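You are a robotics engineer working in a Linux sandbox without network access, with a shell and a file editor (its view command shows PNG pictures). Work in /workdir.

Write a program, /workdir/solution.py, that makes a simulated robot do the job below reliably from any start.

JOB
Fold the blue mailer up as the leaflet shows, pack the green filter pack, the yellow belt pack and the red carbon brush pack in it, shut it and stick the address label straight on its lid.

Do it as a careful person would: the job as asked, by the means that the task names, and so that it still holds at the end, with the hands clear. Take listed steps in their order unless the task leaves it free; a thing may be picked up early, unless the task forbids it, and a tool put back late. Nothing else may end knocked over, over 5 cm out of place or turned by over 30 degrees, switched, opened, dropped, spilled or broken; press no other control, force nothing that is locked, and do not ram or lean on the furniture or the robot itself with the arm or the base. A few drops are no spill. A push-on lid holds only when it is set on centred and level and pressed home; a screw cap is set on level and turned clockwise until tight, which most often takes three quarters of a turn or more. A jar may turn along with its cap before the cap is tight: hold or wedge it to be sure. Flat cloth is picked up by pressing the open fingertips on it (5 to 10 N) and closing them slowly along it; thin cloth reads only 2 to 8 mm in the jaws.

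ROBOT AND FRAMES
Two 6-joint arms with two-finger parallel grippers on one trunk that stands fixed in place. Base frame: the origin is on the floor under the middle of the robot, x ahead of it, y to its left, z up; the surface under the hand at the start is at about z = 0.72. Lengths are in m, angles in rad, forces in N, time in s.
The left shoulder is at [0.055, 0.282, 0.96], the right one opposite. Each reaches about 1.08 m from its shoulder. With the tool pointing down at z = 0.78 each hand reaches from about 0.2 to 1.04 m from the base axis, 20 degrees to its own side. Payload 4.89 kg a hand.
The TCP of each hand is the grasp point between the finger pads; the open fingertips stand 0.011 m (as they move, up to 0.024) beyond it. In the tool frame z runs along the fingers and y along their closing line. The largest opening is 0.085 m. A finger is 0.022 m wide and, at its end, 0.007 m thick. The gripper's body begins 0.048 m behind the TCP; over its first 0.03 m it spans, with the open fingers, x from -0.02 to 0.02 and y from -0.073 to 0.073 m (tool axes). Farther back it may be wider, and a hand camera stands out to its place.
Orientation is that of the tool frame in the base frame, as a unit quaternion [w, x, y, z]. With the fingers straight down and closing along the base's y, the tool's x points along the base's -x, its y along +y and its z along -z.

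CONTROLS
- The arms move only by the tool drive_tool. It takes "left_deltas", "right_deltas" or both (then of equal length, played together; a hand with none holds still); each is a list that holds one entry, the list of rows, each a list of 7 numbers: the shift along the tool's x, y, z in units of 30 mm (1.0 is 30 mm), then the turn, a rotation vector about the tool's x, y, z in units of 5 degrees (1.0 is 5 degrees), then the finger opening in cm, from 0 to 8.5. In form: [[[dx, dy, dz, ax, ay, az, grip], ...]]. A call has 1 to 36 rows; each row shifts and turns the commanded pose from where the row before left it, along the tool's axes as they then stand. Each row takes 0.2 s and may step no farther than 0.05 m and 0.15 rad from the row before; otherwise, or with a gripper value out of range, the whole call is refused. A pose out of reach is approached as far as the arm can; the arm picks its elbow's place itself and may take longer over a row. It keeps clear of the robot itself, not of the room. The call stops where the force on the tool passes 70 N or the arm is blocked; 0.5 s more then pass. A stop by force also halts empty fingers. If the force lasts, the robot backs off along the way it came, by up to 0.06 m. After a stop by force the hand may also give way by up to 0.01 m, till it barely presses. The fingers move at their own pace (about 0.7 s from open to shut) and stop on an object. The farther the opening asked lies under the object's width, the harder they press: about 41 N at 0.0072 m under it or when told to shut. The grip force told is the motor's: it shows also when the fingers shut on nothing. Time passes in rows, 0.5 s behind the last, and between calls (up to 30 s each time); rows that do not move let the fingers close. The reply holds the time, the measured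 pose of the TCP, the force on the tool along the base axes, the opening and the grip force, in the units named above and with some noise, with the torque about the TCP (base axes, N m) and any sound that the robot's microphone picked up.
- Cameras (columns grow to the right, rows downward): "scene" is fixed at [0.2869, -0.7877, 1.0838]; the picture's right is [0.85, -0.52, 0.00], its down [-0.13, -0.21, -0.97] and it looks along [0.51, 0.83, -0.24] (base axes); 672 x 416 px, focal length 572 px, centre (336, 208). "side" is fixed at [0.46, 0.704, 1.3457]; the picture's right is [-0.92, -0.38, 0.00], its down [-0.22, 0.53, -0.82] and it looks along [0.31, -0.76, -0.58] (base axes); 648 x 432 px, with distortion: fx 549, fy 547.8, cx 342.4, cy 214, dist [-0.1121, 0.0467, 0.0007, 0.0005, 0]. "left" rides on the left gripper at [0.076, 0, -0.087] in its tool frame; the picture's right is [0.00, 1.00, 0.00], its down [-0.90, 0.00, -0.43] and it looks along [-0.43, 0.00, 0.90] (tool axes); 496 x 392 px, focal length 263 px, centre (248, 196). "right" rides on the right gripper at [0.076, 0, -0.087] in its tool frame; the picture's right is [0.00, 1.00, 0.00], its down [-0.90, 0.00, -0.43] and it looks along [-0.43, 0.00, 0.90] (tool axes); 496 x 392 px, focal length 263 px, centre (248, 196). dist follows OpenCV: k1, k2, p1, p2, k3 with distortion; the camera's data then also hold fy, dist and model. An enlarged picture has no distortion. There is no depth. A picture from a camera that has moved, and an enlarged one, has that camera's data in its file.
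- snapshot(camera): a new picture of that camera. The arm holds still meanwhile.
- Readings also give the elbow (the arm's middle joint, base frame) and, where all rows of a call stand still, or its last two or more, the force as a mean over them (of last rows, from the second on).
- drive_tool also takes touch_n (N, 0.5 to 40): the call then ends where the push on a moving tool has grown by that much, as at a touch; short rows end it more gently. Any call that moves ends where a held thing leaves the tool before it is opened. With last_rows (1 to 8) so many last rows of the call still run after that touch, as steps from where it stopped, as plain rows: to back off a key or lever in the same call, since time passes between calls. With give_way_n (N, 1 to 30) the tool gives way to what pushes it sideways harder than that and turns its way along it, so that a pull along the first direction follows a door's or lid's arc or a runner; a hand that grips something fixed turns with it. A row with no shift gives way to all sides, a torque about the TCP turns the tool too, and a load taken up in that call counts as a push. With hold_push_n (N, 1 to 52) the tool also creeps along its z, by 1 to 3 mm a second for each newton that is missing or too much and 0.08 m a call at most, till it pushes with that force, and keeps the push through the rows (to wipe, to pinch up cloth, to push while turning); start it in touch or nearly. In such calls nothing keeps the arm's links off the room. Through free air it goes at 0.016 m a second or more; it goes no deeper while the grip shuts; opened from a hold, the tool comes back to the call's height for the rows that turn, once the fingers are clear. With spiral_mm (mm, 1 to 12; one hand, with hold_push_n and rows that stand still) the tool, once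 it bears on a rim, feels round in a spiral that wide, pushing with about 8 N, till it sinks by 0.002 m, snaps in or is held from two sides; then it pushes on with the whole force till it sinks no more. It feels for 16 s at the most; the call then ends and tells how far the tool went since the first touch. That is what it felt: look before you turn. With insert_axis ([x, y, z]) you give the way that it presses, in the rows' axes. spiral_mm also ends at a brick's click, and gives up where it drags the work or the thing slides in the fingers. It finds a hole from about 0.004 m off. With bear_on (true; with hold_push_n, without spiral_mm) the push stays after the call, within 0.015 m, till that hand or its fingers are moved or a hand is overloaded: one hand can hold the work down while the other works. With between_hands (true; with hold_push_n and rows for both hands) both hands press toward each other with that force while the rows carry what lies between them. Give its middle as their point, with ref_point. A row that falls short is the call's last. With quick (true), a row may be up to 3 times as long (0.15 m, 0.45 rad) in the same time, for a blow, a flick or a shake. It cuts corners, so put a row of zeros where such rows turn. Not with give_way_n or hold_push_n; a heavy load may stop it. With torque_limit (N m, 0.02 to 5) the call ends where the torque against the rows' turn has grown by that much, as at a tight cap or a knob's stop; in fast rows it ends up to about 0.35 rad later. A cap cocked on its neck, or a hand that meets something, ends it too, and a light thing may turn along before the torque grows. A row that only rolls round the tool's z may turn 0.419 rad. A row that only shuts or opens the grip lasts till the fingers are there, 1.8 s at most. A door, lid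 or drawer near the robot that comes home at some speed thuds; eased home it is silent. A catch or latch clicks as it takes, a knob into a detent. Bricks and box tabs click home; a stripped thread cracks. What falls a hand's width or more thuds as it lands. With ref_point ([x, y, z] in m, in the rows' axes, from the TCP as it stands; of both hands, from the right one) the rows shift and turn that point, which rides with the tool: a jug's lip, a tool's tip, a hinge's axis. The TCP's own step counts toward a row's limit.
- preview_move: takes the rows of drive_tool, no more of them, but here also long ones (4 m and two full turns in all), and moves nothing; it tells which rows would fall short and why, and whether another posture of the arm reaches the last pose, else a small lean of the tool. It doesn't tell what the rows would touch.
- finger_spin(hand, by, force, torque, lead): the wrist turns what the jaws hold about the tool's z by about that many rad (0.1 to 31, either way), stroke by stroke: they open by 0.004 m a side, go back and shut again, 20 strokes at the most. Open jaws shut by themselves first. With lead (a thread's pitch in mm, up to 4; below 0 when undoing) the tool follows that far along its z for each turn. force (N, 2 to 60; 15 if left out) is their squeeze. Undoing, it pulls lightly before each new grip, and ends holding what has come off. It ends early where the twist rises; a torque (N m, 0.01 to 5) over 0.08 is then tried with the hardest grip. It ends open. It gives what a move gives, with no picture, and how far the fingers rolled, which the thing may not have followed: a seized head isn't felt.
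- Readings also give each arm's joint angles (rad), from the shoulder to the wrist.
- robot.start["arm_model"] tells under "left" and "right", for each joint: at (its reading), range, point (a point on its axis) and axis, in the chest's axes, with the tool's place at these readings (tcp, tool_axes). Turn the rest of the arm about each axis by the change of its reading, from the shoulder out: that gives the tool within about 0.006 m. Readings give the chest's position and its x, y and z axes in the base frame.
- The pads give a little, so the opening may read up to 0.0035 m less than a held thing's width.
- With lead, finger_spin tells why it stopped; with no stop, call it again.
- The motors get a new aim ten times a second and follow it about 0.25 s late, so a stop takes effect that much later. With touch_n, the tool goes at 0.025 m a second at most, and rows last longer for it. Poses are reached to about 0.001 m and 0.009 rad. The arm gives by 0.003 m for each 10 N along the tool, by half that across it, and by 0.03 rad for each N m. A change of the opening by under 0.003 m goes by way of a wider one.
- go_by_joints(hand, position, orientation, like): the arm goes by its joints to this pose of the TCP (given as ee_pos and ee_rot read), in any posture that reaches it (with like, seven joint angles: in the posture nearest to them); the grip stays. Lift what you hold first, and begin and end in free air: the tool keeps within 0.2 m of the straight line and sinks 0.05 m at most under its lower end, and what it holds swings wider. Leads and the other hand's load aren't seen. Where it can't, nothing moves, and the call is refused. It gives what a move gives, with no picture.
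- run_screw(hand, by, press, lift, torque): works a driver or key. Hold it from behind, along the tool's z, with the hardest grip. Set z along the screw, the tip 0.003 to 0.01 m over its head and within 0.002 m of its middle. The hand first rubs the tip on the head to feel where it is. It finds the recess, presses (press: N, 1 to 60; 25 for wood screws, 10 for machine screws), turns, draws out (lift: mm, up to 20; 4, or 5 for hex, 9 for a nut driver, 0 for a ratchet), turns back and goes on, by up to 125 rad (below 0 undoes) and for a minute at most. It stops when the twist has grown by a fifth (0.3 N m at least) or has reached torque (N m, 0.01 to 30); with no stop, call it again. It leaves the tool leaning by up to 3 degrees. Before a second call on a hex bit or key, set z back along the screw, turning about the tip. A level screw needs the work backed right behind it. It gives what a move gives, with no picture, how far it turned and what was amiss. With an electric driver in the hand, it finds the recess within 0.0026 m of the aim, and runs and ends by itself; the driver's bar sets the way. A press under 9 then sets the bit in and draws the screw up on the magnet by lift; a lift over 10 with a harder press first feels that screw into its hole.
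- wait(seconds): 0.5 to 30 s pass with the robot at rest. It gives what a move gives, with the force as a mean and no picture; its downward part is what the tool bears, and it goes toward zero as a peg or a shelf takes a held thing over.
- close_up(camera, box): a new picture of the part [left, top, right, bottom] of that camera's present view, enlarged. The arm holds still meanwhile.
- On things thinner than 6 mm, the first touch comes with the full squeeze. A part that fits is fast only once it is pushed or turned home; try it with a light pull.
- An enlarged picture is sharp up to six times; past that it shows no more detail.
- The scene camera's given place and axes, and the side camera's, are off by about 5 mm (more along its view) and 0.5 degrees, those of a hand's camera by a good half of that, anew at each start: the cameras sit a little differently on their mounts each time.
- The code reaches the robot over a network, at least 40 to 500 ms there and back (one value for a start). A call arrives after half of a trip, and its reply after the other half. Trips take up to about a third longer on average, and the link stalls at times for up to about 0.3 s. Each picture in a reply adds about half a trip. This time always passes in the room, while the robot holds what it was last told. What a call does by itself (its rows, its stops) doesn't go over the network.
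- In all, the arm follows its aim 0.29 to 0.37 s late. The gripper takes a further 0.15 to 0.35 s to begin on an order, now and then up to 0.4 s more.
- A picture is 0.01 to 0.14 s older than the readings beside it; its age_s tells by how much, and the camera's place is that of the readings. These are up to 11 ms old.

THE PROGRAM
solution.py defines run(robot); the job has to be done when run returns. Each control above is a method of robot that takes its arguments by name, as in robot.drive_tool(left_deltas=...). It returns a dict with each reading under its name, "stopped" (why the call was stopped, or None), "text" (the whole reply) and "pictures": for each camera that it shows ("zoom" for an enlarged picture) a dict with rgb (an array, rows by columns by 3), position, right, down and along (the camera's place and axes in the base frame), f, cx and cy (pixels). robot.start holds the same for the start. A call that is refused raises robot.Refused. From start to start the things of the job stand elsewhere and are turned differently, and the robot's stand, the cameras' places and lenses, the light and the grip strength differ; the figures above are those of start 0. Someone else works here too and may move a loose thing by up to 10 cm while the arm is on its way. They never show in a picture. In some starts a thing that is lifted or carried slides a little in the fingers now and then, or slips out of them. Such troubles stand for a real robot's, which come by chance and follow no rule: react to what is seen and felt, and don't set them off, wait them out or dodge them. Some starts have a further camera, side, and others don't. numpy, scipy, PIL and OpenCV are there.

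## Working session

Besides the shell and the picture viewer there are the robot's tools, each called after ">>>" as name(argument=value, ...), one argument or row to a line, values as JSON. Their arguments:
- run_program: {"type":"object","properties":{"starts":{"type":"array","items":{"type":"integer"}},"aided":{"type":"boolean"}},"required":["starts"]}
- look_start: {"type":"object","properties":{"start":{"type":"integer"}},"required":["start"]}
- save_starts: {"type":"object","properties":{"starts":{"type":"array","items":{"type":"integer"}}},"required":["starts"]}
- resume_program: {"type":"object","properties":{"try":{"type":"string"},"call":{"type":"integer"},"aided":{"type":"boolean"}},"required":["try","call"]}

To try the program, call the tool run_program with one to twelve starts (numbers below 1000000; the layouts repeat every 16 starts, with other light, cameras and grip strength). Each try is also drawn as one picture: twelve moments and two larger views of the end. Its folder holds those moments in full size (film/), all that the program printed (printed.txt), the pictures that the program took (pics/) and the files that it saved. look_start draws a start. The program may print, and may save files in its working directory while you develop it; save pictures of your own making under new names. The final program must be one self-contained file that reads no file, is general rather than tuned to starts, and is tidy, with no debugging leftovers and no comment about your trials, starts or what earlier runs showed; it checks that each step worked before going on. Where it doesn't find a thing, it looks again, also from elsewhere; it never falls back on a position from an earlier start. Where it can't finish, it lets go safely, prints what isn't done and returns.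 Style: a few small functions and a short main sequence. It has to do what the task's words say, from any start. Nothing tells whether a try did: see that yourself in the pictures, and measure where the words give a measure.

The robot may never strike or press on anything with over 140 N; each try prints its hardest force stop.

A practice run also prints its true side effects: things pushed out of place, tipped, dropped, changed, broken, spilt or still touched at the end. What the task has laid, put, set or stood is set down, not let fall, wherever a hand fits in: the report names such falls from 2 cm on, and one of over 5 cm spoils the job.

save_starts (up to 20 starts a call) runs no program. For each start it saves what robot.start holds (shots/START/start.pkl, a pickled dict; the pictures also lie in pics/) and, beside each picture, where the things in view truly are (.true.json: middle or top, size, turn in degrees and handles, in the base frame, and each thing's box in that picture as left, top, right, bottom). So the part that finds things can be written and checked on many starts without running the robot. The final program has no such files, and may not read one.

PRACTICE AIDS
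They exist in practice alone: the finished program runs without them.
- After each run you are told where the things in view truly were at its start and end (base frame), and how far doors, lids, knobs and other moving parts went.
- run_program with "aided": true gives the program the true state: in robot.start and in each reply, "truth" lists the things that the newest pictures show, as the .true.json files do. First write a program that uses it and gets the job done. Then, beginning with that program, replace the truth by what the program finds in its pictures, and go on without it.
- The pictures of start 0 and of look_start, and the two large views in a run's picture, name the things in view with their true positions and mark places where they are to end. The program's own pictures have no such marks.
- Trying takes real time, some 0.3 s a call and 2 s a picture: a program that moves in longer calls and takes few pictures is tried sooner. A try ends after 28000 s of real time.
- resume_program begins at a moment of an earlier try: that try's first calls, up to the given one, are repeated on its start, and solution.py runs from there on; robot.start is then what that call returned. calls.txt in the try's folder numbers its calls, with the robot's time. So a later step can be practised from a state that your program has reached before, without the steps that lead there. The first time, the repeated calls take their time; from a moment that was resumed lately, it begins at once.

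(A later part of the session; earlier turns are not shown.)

View /tmp/m.png

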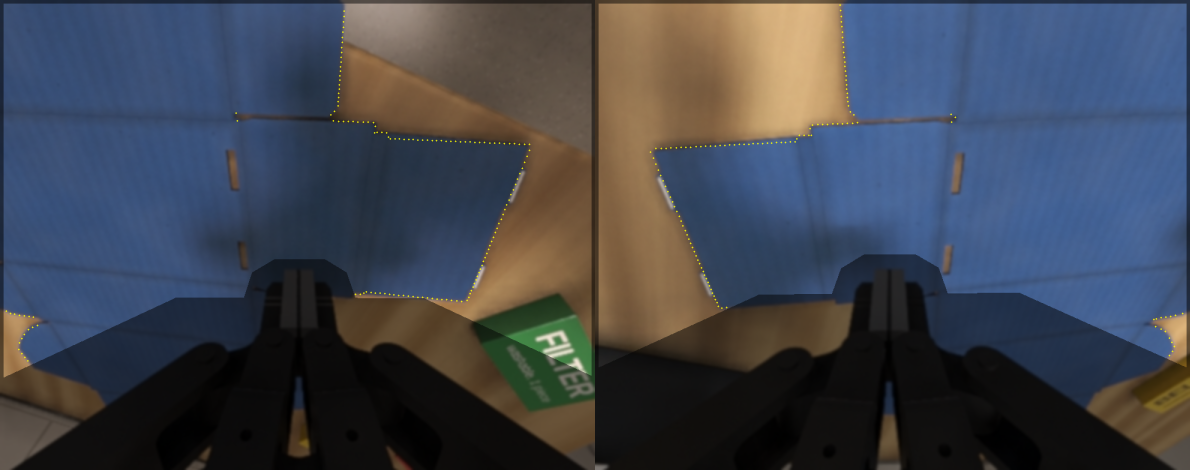

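```bash
cd /workdir && wc -l src/*.py && cat build.sh
```

```text
  197 src/a_base.py
  227 src/b_vision.py
  103 src/c_motion.py
   84 src/d_survey.py
   68 src/e_slide.py
  226 src/f_fold.py
  149 src/g_pack.py
  104 src/h_shut.py
   79 src/i_label.py
   73 src/z_main.py
 1310 total
# build.sh [LAST [RESUME]] : dev solution.py; main.py is the tidy program. /workdir/extra.py is appended when there
cd /workdir; cat src/*.py > main.py; (cat main.py devfoot.py; echo "LAST=${1:-None}; RESUME=${2:-None}"; cat extra.py 2>/dev/null) > solution.py; python3 -m py_compile solution.py
```

```bash
cd /workdir && cat src/a_base.py src/b_vision.py src/c_motion.py
```

```text
"""Fold the blue mailer, pack it, shut it and stick the address label on its lid.

Lengths are in mm, angles in degrees. A pose is that of the fingertips. Unless another frame
is given it is in the mailer's frame: origin on the table under the middle of its floor,
u toward the lid, v to the left, z up. A side is +1 for left and -1 for right.
"""
import re
from contextlib import suppress
from functools import partial
from typing import NamedTuple

import cv2
import numpy as np
from scipy.ndimage import map_coordinates
from scipy.spatial.transform import Rotation

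LEFT, RIGHT = 1, -1
SIDES = (LEFT, RIGHT)
HAND = {LEFT: "left", RIGHT: "right"}
TABLE_HEIGHT = 720.0
ramp = np.interp


class Trouble(Exception):
    """A step has not worked."""


# ---------------------------------------------------------------- geometry

def vec(*values):
    return np.array(values, float)


def sin(angle):
    return np.sin(np.radians(angle))


def cos(angle):
    return np.cos(np.radians(angle))


def rot_u(a):
    return np.array([[1, 0, 0], [0, cos(a), -sin(a)], [0, sin(a), cos(a)]])


def rot_v(a):
    return np.array([[cos(a), 0, sin(a)], [0, 1, 0], [-sin(a), 0, cos(a)]])


def rot_z(a):
    return np.array([[cos(a), -sin(a), 0], [sin(a), cos(a), 0], [0, 0, 1]])


def wrap(angle, period=360):
    return (angle + period / 2) % period - period / 2


def span(start, end, step):
    return np.linspace(start, end, int(np.ceil(abs(end - start) / step)) + 1)


def lean(u=0, v=0, roll=0):
    """Tool axes: fingers down, rolled about the vertical, the wrist leaning toward +u and +v."""
    return rot_u(-v) @ rot_v(u) @ rot_z(roll) @ np.diag([-1.0, 1.0, -1.0])


def finger_reach(gap):
    """How far the fingertips stand beyond the TCP."""
    return ramp(gap, [0, 20, 40, 60, 85], [23.8, 23.8, 22.4, 19, 10.7])


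class Pose(NamedTuple):
    tip: np.ndarray
    axes: np.ndarray
    gap: float = 0
    step: float = 45  # the longest row on the way here

    def by(self, u, v, z):
        return self._replace(tip=self.tip + (u, v, z))

    def back(self, length):
        return self._replace(tip=self.tip - length * self.axes[:, 2])

    def open(self, gap):
        return self._replace(gap=gap)

    def slow(self, step):
        return self._replace(step=step)

    def turned(self, centre, turn):
        return self._replace(tip=centre + turn @ (self.tip - centre), axes=turn @ self.axes)

    def tcp(self):
        return self.back(finger_reach(self.gap)).tip


class Frame(NamedTuple):
    """An upright frame, given in the robot's base frame."""
    x: float
    y: float
    z: float
    yaw: float

    def world(self, points):
        return np.asarray(points) @ rot_z(self.yaw).T + self[:3]

    def local(self, points):
        return (np.asarray(points) - self[:3]) @ rot_z(self.yaw)

    def shifted(self, u, v, z=0, yaw=0):
        return Frame(*self.world((u, v, z)), self.yaw + yaw)

    def world_pose(self, pose):
        return pose._replace(tip=self.world(pose.tip), axes=rot_z(self.yaw) @ pose.axes)

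    def local_pose(self, pose):
        return pose._replace(tip=self.local(pose.tip), axes=rot_z(-self.yaw) @ pose.axes)


# ---------------------------------------------------------------- the things of the job

CARD = 3.0
WALL_U, WALL_V, RIM = 53.7, 98.5, 66.7  # creases round the floor, height of the walls
PACKS = {"green": (82, 50, 18), "red": (58, 36, 18), "yellow": (86, 42, 17)}
LABEL, FEEDER, FEEDER_OFFSET = (70, 90), (118, 120, 75), 48


def rectangle(u0, u1, v0, v1):
    return [(u0, v0), (u1, v0), (u1, v1), (u0, v1)]


def anticlockwise(outline):
    points = np.array(outline, np.float32)
    points = points if cv2.contourArea(points, oriented=True) > 0 else points[::-1]
    return np.c_[points, np.zeros(len(points))]


def cut_blank():
    """Each panel of the flat blank: its parent, its crease (0: at u, 1: at v), its outline."""
    ear = np.array([(57.3, 95.7), (57.3, 141), (61, 144.7), (99, 144.7), (113.5, 120), (114.7, 95.7)])
    wing = np.array([(120, 87.5), (126, 105), (137, 120), (163, 142.5), (194.5, 142.5), (214, 87.5)])
    tuck = [(221.5, -83), (261, -83), (274, -78), (279, -65), (279, 65), (274, 78), (261, 83), (221.5, 83)]
    panels = {"floor": (None, 0, 0, rectangle(-WALL_U, WALL_U, -WALL_V, WALL_V)),
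              "front": ("floor", 0, -WALL_U, rectangle(-116.7, -WALL_U, -95.7, 95.7)),
              "back": ("floor", 0, WALL_U, rectangle(WALL_U, 117.5, -95.7, 95.7)),
              "lid": ("back", 0, 117.5, rectangle(117.5, 221.5, -87.5, 87.5)),
              "tuck": ("lid", 0, 221.5, tuck)}
    for s, name in HAND.items():
        panels[name + " front ear"] = ("front", 1, s * 95.7, ear * (-1, s))
        panels[name + " back ear"] = ("back", 1, s * 95.7, ear * (1, s))
        panels[name + " wing"] = ("lid", 1, s * 87.5, wing * (1, s))
        panels[name + " outer"] = ("floor", 1, s * WALL_V, rectangle(-55.3, 55.3, s * WALL_V, s * 162.2))
        panels[name + " top"] = (name + " outer", 1, s * 162.2, rectangle(-51, 51, s * 162.2, s * 168.8))
        panels[name + " inner"] = (name + " top", 1, s * 168.8, rectangle(-48.3, 48.3, s * 168.8, s * 230.5))
    return {name: (*panel[:3], anticlockwise(panel[3])) for name, panel in panels.items()}


PANELS = cut_blank()


def folded(angles):
    """Turn and shift that bring each panel's middle plane from the flat blank to its place."""
    places = {None: (np.eye(3), vec(0, 0, CARD / 2))}
    for name, (parent, axis, at, _) in PANELS.items():
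        angle = angles.get(name, 0) * np.sign(at)
        turn, pivot = rot_u(angle) if axis else rot_v(-angle), np.eye(3)[axis] * at
        outer, shift = places[parent]
        places[name] = outer @ turn, outer @ (pivot - turn @ pivot) + shift
    return places


def mailer_faces(angles):
    places, half = folded(angles), vec(0, 0, CARD / 2)
    return [face @ places[name][0].T + places[name][1] for name, (*_, outline) in PANELS.items()
            for face in (outline + half, outline[::-1] - half)]


def flat_face(length, width):
    return anticlockwise(rectangle(-length / 2, length / 2, -width / 2, width / 2))


def block_faces(length, width, height):
    foot = flat_face(length, width)
    top = foot + (0, 0, height)
    return [top] + [np.array([foot[i - 1], foot[i], top[i], top[i - 1]]) for i in range(4)]


def gripper_parts(gap):
    """Corners of convex pieces that enclose the two fingers and the body, from the fingertips."""
    def piece(sections):
        return np.array([(x, y, -h) for xs, ys, h in sections for x in xs for y in ys])
    inner, pad, link = gap / 2 - 1, (-12, 12), (-21, 21)
    parts = [piece([(pad, (inner, inner + 10), -2), (pad, (inner, inner + 18), 8), (pad, (inner, inner + 20), 42)]),
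             piece([(link, (inner - 3, 36 + 0.42 * gap), 36), (link, (0, 66 + 0.13 * gap), 66), (link, (0, 70), 108)])]
    return parts + [part * (1, -1, 1) for part in parts] + [piece([((-56, 101), (-45, 45), h) for h in (88, 320)])]


# ---------------------------------------------------------------- vision

COLOURS = {  # hue, how far off it may be, least and most saturation, least value
    "blue": (218, 22, 0.3, 1, 0.08), "green": (135, 45, 0.22, 1, 0.1), "red": (0, 15, 0.4, 1, 0.15),
    "yellow": (49, 12, 0.6, 1, 0.25), "white": (0, 180, 0, 0.2, 0.5)}
MOUNT_SPREAD = vec(3, 3, 3, 0.3, 0.3, 0.3)
COARSE = 6


def contours(mask):
    return cv2.findContours(mask, cv2.RETR_EXTERNAL, cv2.CHAIN_APPROX_SIMPLE)[0]


def closed(mask):
    return cv2.morphologyEx(mask.astype(np.uint8), cv2.MORPH_CLOSE, cv2.getStructuringElement(cv2.MORPH_ELLIPSE, (9, 9)))


def with_glare(mask, glare):
    """Convex patches of the mask, each joined by the glare that borders on it."""
    joined = closed(mask | (glare & (cv2.distanceTransform(1 - mask, cv2.DIST_L2, 3) < 120)))
    count, labels = cv2.connectedComponents(joined)
    coloured = np.bincount(labels[mask > 0], minlength=count) > 100 + 0.1 * np.bincount(labels.ravel())
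    filled = np.zeros_like(mask)
    for contour in contours(coloured[labels].astype(np.uint8)):
        cv2.fillConvexPoly(filled, cv2.convexHull(contour), 1)
    return filled


class View:
    """A hand camera's picture at twice its size, with what the grippers hide marked off."""

    def __init__(self, picture, side, mount, hands):
        self.side, self.mount = side, mount
        self.place = 1000 * np.array(picture["position"], float)
        self.axes = np.array([picture[key] for key in ("right", "down", "along")], float)
        self.focal, self.centre = 2 * picture["f"], 2 * vec(picture["cx"], picture["cy"]) - 0.5
        smooth = cv2.GaussianBlur(picture["rgb"].astype(np.float32) / 255, (0, 0), 0.6)
        self.rgb = cv2.resize(smooth, None, fx=2, fy=2)
        self.hsv = cv2.cvtColor(self.rgb, cv2.COLOR_RGB2HSV)
        self.seen = np.ones(self.rgb.shape[:2], np.uint8)
        for owner, pose in hands.items():
            for part in gripper_parts(pose.gap)[:4 if owner == side else None]:
                corners = self.project(pose.tip + part @ pose.axes.T).clip(-9999, 9999).astype(np.int32)
                cv2.fillConvexPoly(self.seen, cv2.convexHull(corners), 0)
        self.seen = cv2.erode(self.seen, np.ones((13, 13), np.uint8), borderValue=0)
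        self.maps = {}

    def camera(self, mount=None):
        """Place and axes, put right for the way the camera sits on its mount."""
        mount = self.mount if mount is None else mount
        return self.place + mount[:3] @ self.axes, Rotation.from_rotvec(np.radians(mount[3:])).as_matrix() @ self.axes

    def project(self, points, mount=None):
        place, axes = self.camera(mount)
        local = (points - place) @ axes.T
        return self.centre + self.focal * local[:, :2] / np.maximum(local[:, 2:], 10)

    def on_level(self, pixels, z):
        place, axes = self.camera()
        rays = np.c_[(pixels - self.centre) / self.focal, np.ones(len(pixels))] @ axes
        return place + rays * (z - place[2]) / np.minimum(rays[:, 2:], -0.05)

    def mask(self, colour):
        """Where the colour is, the distance to its border, and a coarse vote for or against it."""
        if colour not in self.maps:
            hue, slack, pale, strong, dark = COLOURS[colour]
            h, s, v = cv2.split(self.hsv)
            mask = closed((abs(wrap(h - hue)) <= slack) & (s >= pale) & (s <= strong) & (v >= dark))
            if colour in PACKS:
                mask = with_glare(mask, (v > 0.85) & ((s < 0.15) | (abs(wrap(h - hue - 5)) <= 0.7 * slack)))
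            elif colour == "white":
                cv2.drawContours(mask, contours(mask), -1, 1, -1)
            border = cv2.distanceTransform(1 - mask, cv2.DIST_L2, 5) - cv2.distanceTransform(mask, cv2.DIST_L2, 5)
            vote = cv2.blur((2.0 * mask - 1) * self.seen, (COARSE, COARSE))[::COARSE, ::COARSE]
            self.maps[colour] = mask, cv2.GaussianBlur(border, (0, 0), 1), vote
        return self.maps[colour]

    def patches(self, colour, z):
        """Middle, area and direction of each patch of the colour, taken to lie at the height z."""
        for contour in contours(self.mask(colour)[0] * self.seen):
            if cv2.contourArea(contour) > 150:
                outline = self.on_level(contour[:, 0], z)[:, :2].astype(np.float32)
                middle, _, angle = cv2.minAreaRect(outline)
                yield middle, cv2.contourArea(outline), angle

    def draw(self, faces, shrink=1):
        """Silhouette of the faces, their corners in the picture, and which of them look this way."""
        corners = np.split(self.project(np.vstack(faces)), np.cumsum([len(face) for face in faces])[:-1])
        facing = [cv2.contourArea(polygon.astype(np.float32), oriented=True) < 0 for polygon in corners]
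        canvas = np.zeros_like(self.seen[::shrink, ::shrink])
        for polygon, shown in zip(corners, facing):
            if shown:
                cv2.fillPoly(canvas, [(polygon * 16 / shrink).astype(np.int32)], 1, shift=4)
        return canvas, corners, facing

    def outline(self, faces):
        """Weights that turn the faces' corners into points along the seen part of the silhouette."""
        canvas, corners, facing = self.draw(faces)
        first, weights = 0, []
        for polygon, shown in zip(corners, facing):
            for i in range(len(polygon) * shown):
                edge = polygon[i] - polygon[i - 1]
                length = np.hypot(*edge)
                share = (np.arange(4, min(length, 2000) - 3, 8) / max(length, 1))[:, None]
                points = polygon[i - 1] + share * edge
                beyond = sum(sample(canvas, points + vec(-edge[1], edge[0]) / max(length, 1) * out) for out in (3, 7, 11))
                share = share[(beyond == 0) & (sample(self.seen, points) > 0)]
                rows = np.zeros((len(share), sum(map(len, faces))))
                rows[:, [first + i, first + (i - 1) % len(polygon)]] = np.hstack([share, 1 - share])
                weights.append(rows)
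            first += len(polygon)
        return np.vstack(weights + [np.zeros((0, first))])


def sample(image, pixels, order=0, beyond="constant"):
    return map_coordinates(image, pixels.T[::-1], order=order, mode=beyond)


def placed(faces):
    """A shape whose four parameters are the frame that these faces stand in."""
    return lambda x: [Frame(*x).world(face) for face in faces]


def cover(views, colour, faces):
    """Coarse pixels of the silhouette that have the colour, less those that do not."""
    return sum((view.draw(faces, COARSE)[0] * view.mask(colour)[2]).sum() for view in views)


def climb(views, colour, shape, x, steps):
    """Step the parameters, ever more finely, while that covers the colour better."""
    x = np.array(x, float)
    best = cover(views, colour, shape(x))
    for scale in (4, 2, 1):
        moves = [sign * scale * row for row in np.diag(steps) if row.any() for sign in (1, -1)]
        for _ in range(15):
            score, k = max((cover(views, colour, shape(x + move)), k) for k, move in enumerate(moves))
            if score <= best:
                break
            best, x = score, x + moves[k]
    return best, x


def refine(views, colour, shape, x, spread, calibrate=False):
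    """Fit the shape's silhouette to the colour's border; also gives the share of it that matches.

    The spread tells how far each parameter may be off. With calibrate the mounts are fitted too.
    """
    n, mounts = len(x), {view.side: view.mount for view in views} if calibrate else {}
    guess = np.concatenate([x, [0], *mounts.values()])
    spread = np.concatenate([spread, [2], *[MOUNT_SPREAD] * len(mounts)])
    x = guess.astype(float)

    def misses(x):
        corners, trial = np.vstack(shape(x[:n])), dict(zip(mounts, x[n + 1:].reshape(-1, 6)))
        return np.concatenate([sample(view.mask(colour)[1], view.project(rim @ corners, trial.get(view.side)), 1, "nearest")
                               for view, rim in zip(views, rims)]) - x[n]

    for tolerance in (10, 5, 2.5, 1.5):
        rims = [view.outline(shape(x[:n])) for view in views]
        for _ in range(3):
            miss = misses(x)
            slopes = np.stack([(misses(x + 0.05 * row) - miss) / 0.05 for row in np.diag(spread)], 1)
            weighted = slopes.T / (1 + (miss / tolerance) ** 2) ** 2 / 9
            x -= spread * np.linalg.solve(weighted @ slopes + np.eye(len(x)), weighted @ miss + (x - guess) / spread)
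    for mount, fitted in zip(mounts.values(), x[n + 1:].reshape(-1, 6)):
        mount[:] = fitted
    return x[:n], np.count_nonzero(abs(misses(x)) < 3) / max(len(miss), 12)


def find(views, colour, faces, z, areas, turns, allowed=lambda frame: True):
    """Frames, the best first, in which the faces explain a patch of the colour."""
    shape, top, found = placed(faces), z + np.vstack(faces)[:, 2].max(), []
    for view in views:
        for middle, area, angle in view.patches(colour, top):
            if areas[0] < area < areas[1] and allowed(Frame(*middle, z, angle)):
                step = np.sqrt(areas[1]) / 60
                fits = [climb(views, colour, shape, (*middle, z, angle + turn), (step, step, 0, 2)) for turn in turns]
                found.append(max(fits, key=lambda fit: fit[0]))
    for _, x in sorted(found, key=lambda fit: -fit[0]):
        x, match = refine(views, colour, shape, x, (10, 10, 0.5, 10))
        if match > 0.55:
            yield Frame(*x[:3], wrap(x[3]))


def find_blank(views):
    return next(find(views, "blue", mailer_faces({}), TABLE_HEIGHT, (15000, 150000), range(0, 360, 45)), None)


def find_pack(views, colour, z, allowed):
    length, width, height = PACKS[colour]
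    areas = (0.3 * length * width, 2.5 * length * width)
    return next(find(views, colour, block_faces(length, width, height), z, areas, (0, 90), allowed), None)


def find_label(views, z, allowed):
    """The label's frame on its feeder, u from the free edge toward the dark feeder."""
    area = LABEL[0] * LABEL[1]
    for frame in find(views, "white", [flat_face(*LABEL)], z, (0.4 * area, 1.6 * area), (0, 90), allowed):
        for label in (frame._replace(yaw=wrap(frame.yaw, 180) + turn) for turn in (0, 180)):
            top = label.world([(u, v, 0) for u in span(44, 90, 8) for v in span(-45, 45, 10)])
            dark = [sample(view.hsv[..., 2], pixels)[sample(view.seen, pixels) > 0] < 0.4
                    for view in views for pixels in [view.project(top)]]
            if np.concatenate(dark + [np.zeros(3)]).mean() > 0.7:
                return label._replace(yaw=wrap(label.yaw))
    return None


def find_table_edge(views, box):
    """A frame on the table's edge before the blank, u pointing onto the table."""
    warmth = [np.maximum(view.rgb[..., 0] - view.rgb[..., 2], 0) for view in views]
    depths = span(-280, -40, 2)
    grid = np.array([(u, v, 0) for u in depths for v in span(-400, 400, 10)])

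    def drop(turn):
        total = 0
        for view, warm in zip(views, warmth):
            pixels = view.project(box.shifted(0, 0, 0, turn).world(grid))
            wood, seen = (sample(image, pixels).reshape(len(depths), -1) for image in (warm, view.seen))
            total = total + ((wood[2:] - wood[:-2]) * seen[2:] * seen[:-2]).sum(1)
        return total.max(), depths[total.argmax() + 1], turn

    strength, depth, turn = max(map(drop, span(-48, 48, 0.5)))
    if strength < 3:
        raise Trouble("the table's edge was not found")
    return box.shifted(0, 0, 0, turn).shifted(depth, 0)


# ---------------------------------------------------------------- motion

ROW_TURN = 0.14
SHOULDER, ARM_REACH, WRIST = vec(60, 420, 960), 905, 266  # the left arm's; the wrist lies behind the fingertips


def overreach(side, wrist):
    return np.linalg.norm(wrist - SHOULDER * (1, side, 1)) - ARM_REACH


def stepped(start, path):
    """The path cut into poses that lie one row apart."""
    poses = []
    for end in path:
        turn = Rotation.from_matrix(start.axes.T @ end.axes).as_rotvec()
        shift = end.tcp() - start.tcp()
        count = int(max(1, np.ceil(np.linalg.norm(shift) / end.step), np.ceil(np.linalg.norm(turn) / ROW_TURN)))
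        for share in np.arange(1, count + 1) / count:
            axes = start.axes @ Rotation.from_rotvec(turn * share).as_matrix()
            poses.append(end._replace(tip=start.tcp() + shift * share + axes[:, 2] * finger_reach(end.gap), axes=axes))
        start = end
    return poses


def rows_for(start, poses):
    rows = []
    for a, b in zip([start] + poses, poses):
        turn = Rotation.from_matrix(a.axes.T @ b.axes).as_rotvec(degrees=True)
        rows.append([float(x) for x in (*a.axes.T @ (b.tcp() - a.tcp()) / 30, *turn / 5, b.gap / 10)])
    return rows


class Cell:
    """The robot, and what is known about the things before it."""

    def __init__(self, robot):
        self.robot, self.reading, self.laden = robot, robot.start, False
        self.aim = {side: self.hand(side) for side in SIDES}
        self.mounts = {side: np.zeros(6) for side in SIDES}
        self.box = self.table = self.label = None
        self.angles, self.packs = {}, {}

    def gap(self, side):
        return float(np.clip(1000 * self.reading[HAND[side] + "_finger_gap"], 0, 85))

    def force(self, side):
        return np.array(self.reading[HAND[side] + "_ft_force"], float)

    def hand(self, side, gap=None):
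        """The measured pose in the base frame."""
        gap = self.gap(side) if gap is None else gap
        axes = Rotation.from_quat(np.roll(self.reading[HAND[side] + "_ee_rot"], -1)).as_matrix()
        return Pose(1000 * np.array(self.reading[HAND[side] + "_ee_pos"]) + axes[:, 2] * finger_reach(gap), axes, gap)

    def where(self, side, frame=None):
        return (frame or self.box).local_pose(self.aim[side]).slow(45)

    def settle(self, *sides):
        """Take the measured pose as the commanded one: after a stop, or in free air."""
        for side in sides:
            self.aim[side] = self.hand(side, self.aim[side].gap)

    def move(self, side, *path, **options):
        return self.move_both({side: path}, **options)

    def move_both(self, paths, frame=None, rest=0, **options):
        """Follow the paths together and rest for some rows; False if a touch has ended it."""
        paths = {side: [(frame or self.box).world_pose(pose) for pose in path] for side, path in paths.items()}
        for _ in range(12):
            paths = {side: stepped(self.aim[side], path) for side, path in paths.items()}
            count, rest = max(map(len, paths.values())) + rest, 0
            paths = {side: path + path[-1:] * (count - len(path)) for side, path in paths.items()}
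            rows = {HAND[side] + "_deltas": [rows_for(self.aim[side], path[:36])] for side, path in paths.items()}
            self.reading = self.robot.drive_tool(**rows, **options)
            stop = self.reading["stopped"] or "".join(re.findall(r"out of reach.*", self.reading["text"]))
            row = re.search(r"row (\d+)", stop)
            done = int(row[1]) if row else min(count, 36)
            self.aim.update({side: path[done - 1] for side, path in paths.items()})
            if stop:
                self.settle(*paths)
                if "as much as was asked" in stop:
                    return False
                if "left the tool" in stop:
                    done -= 1
                elif "out of reach" not in stop:
                    self.settle(*SIDES)
                    raise Trouble(stop)
            if done == count:
                return True
            paths = {side: path[done:] for side, path in paths.items()}
        raise Trouble("a move was stopped again and again")

    def views(self, *sides, pictures=None):
        hands = {side: self.hand(side) for side in SIDES}
        return [View((pictures or self.robot.snapshot(camera=HAND[side])["pictures"])[HAND[side]], side, self.mounts[side], hands)
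                for side in sides]

    def look_from(self, poses, frame=None):
        self.move_both({side: [pose] for side, pose in poses.items()}, frame, rest=1)
        self.settle(*poses)
        return self.views(*poses)
```

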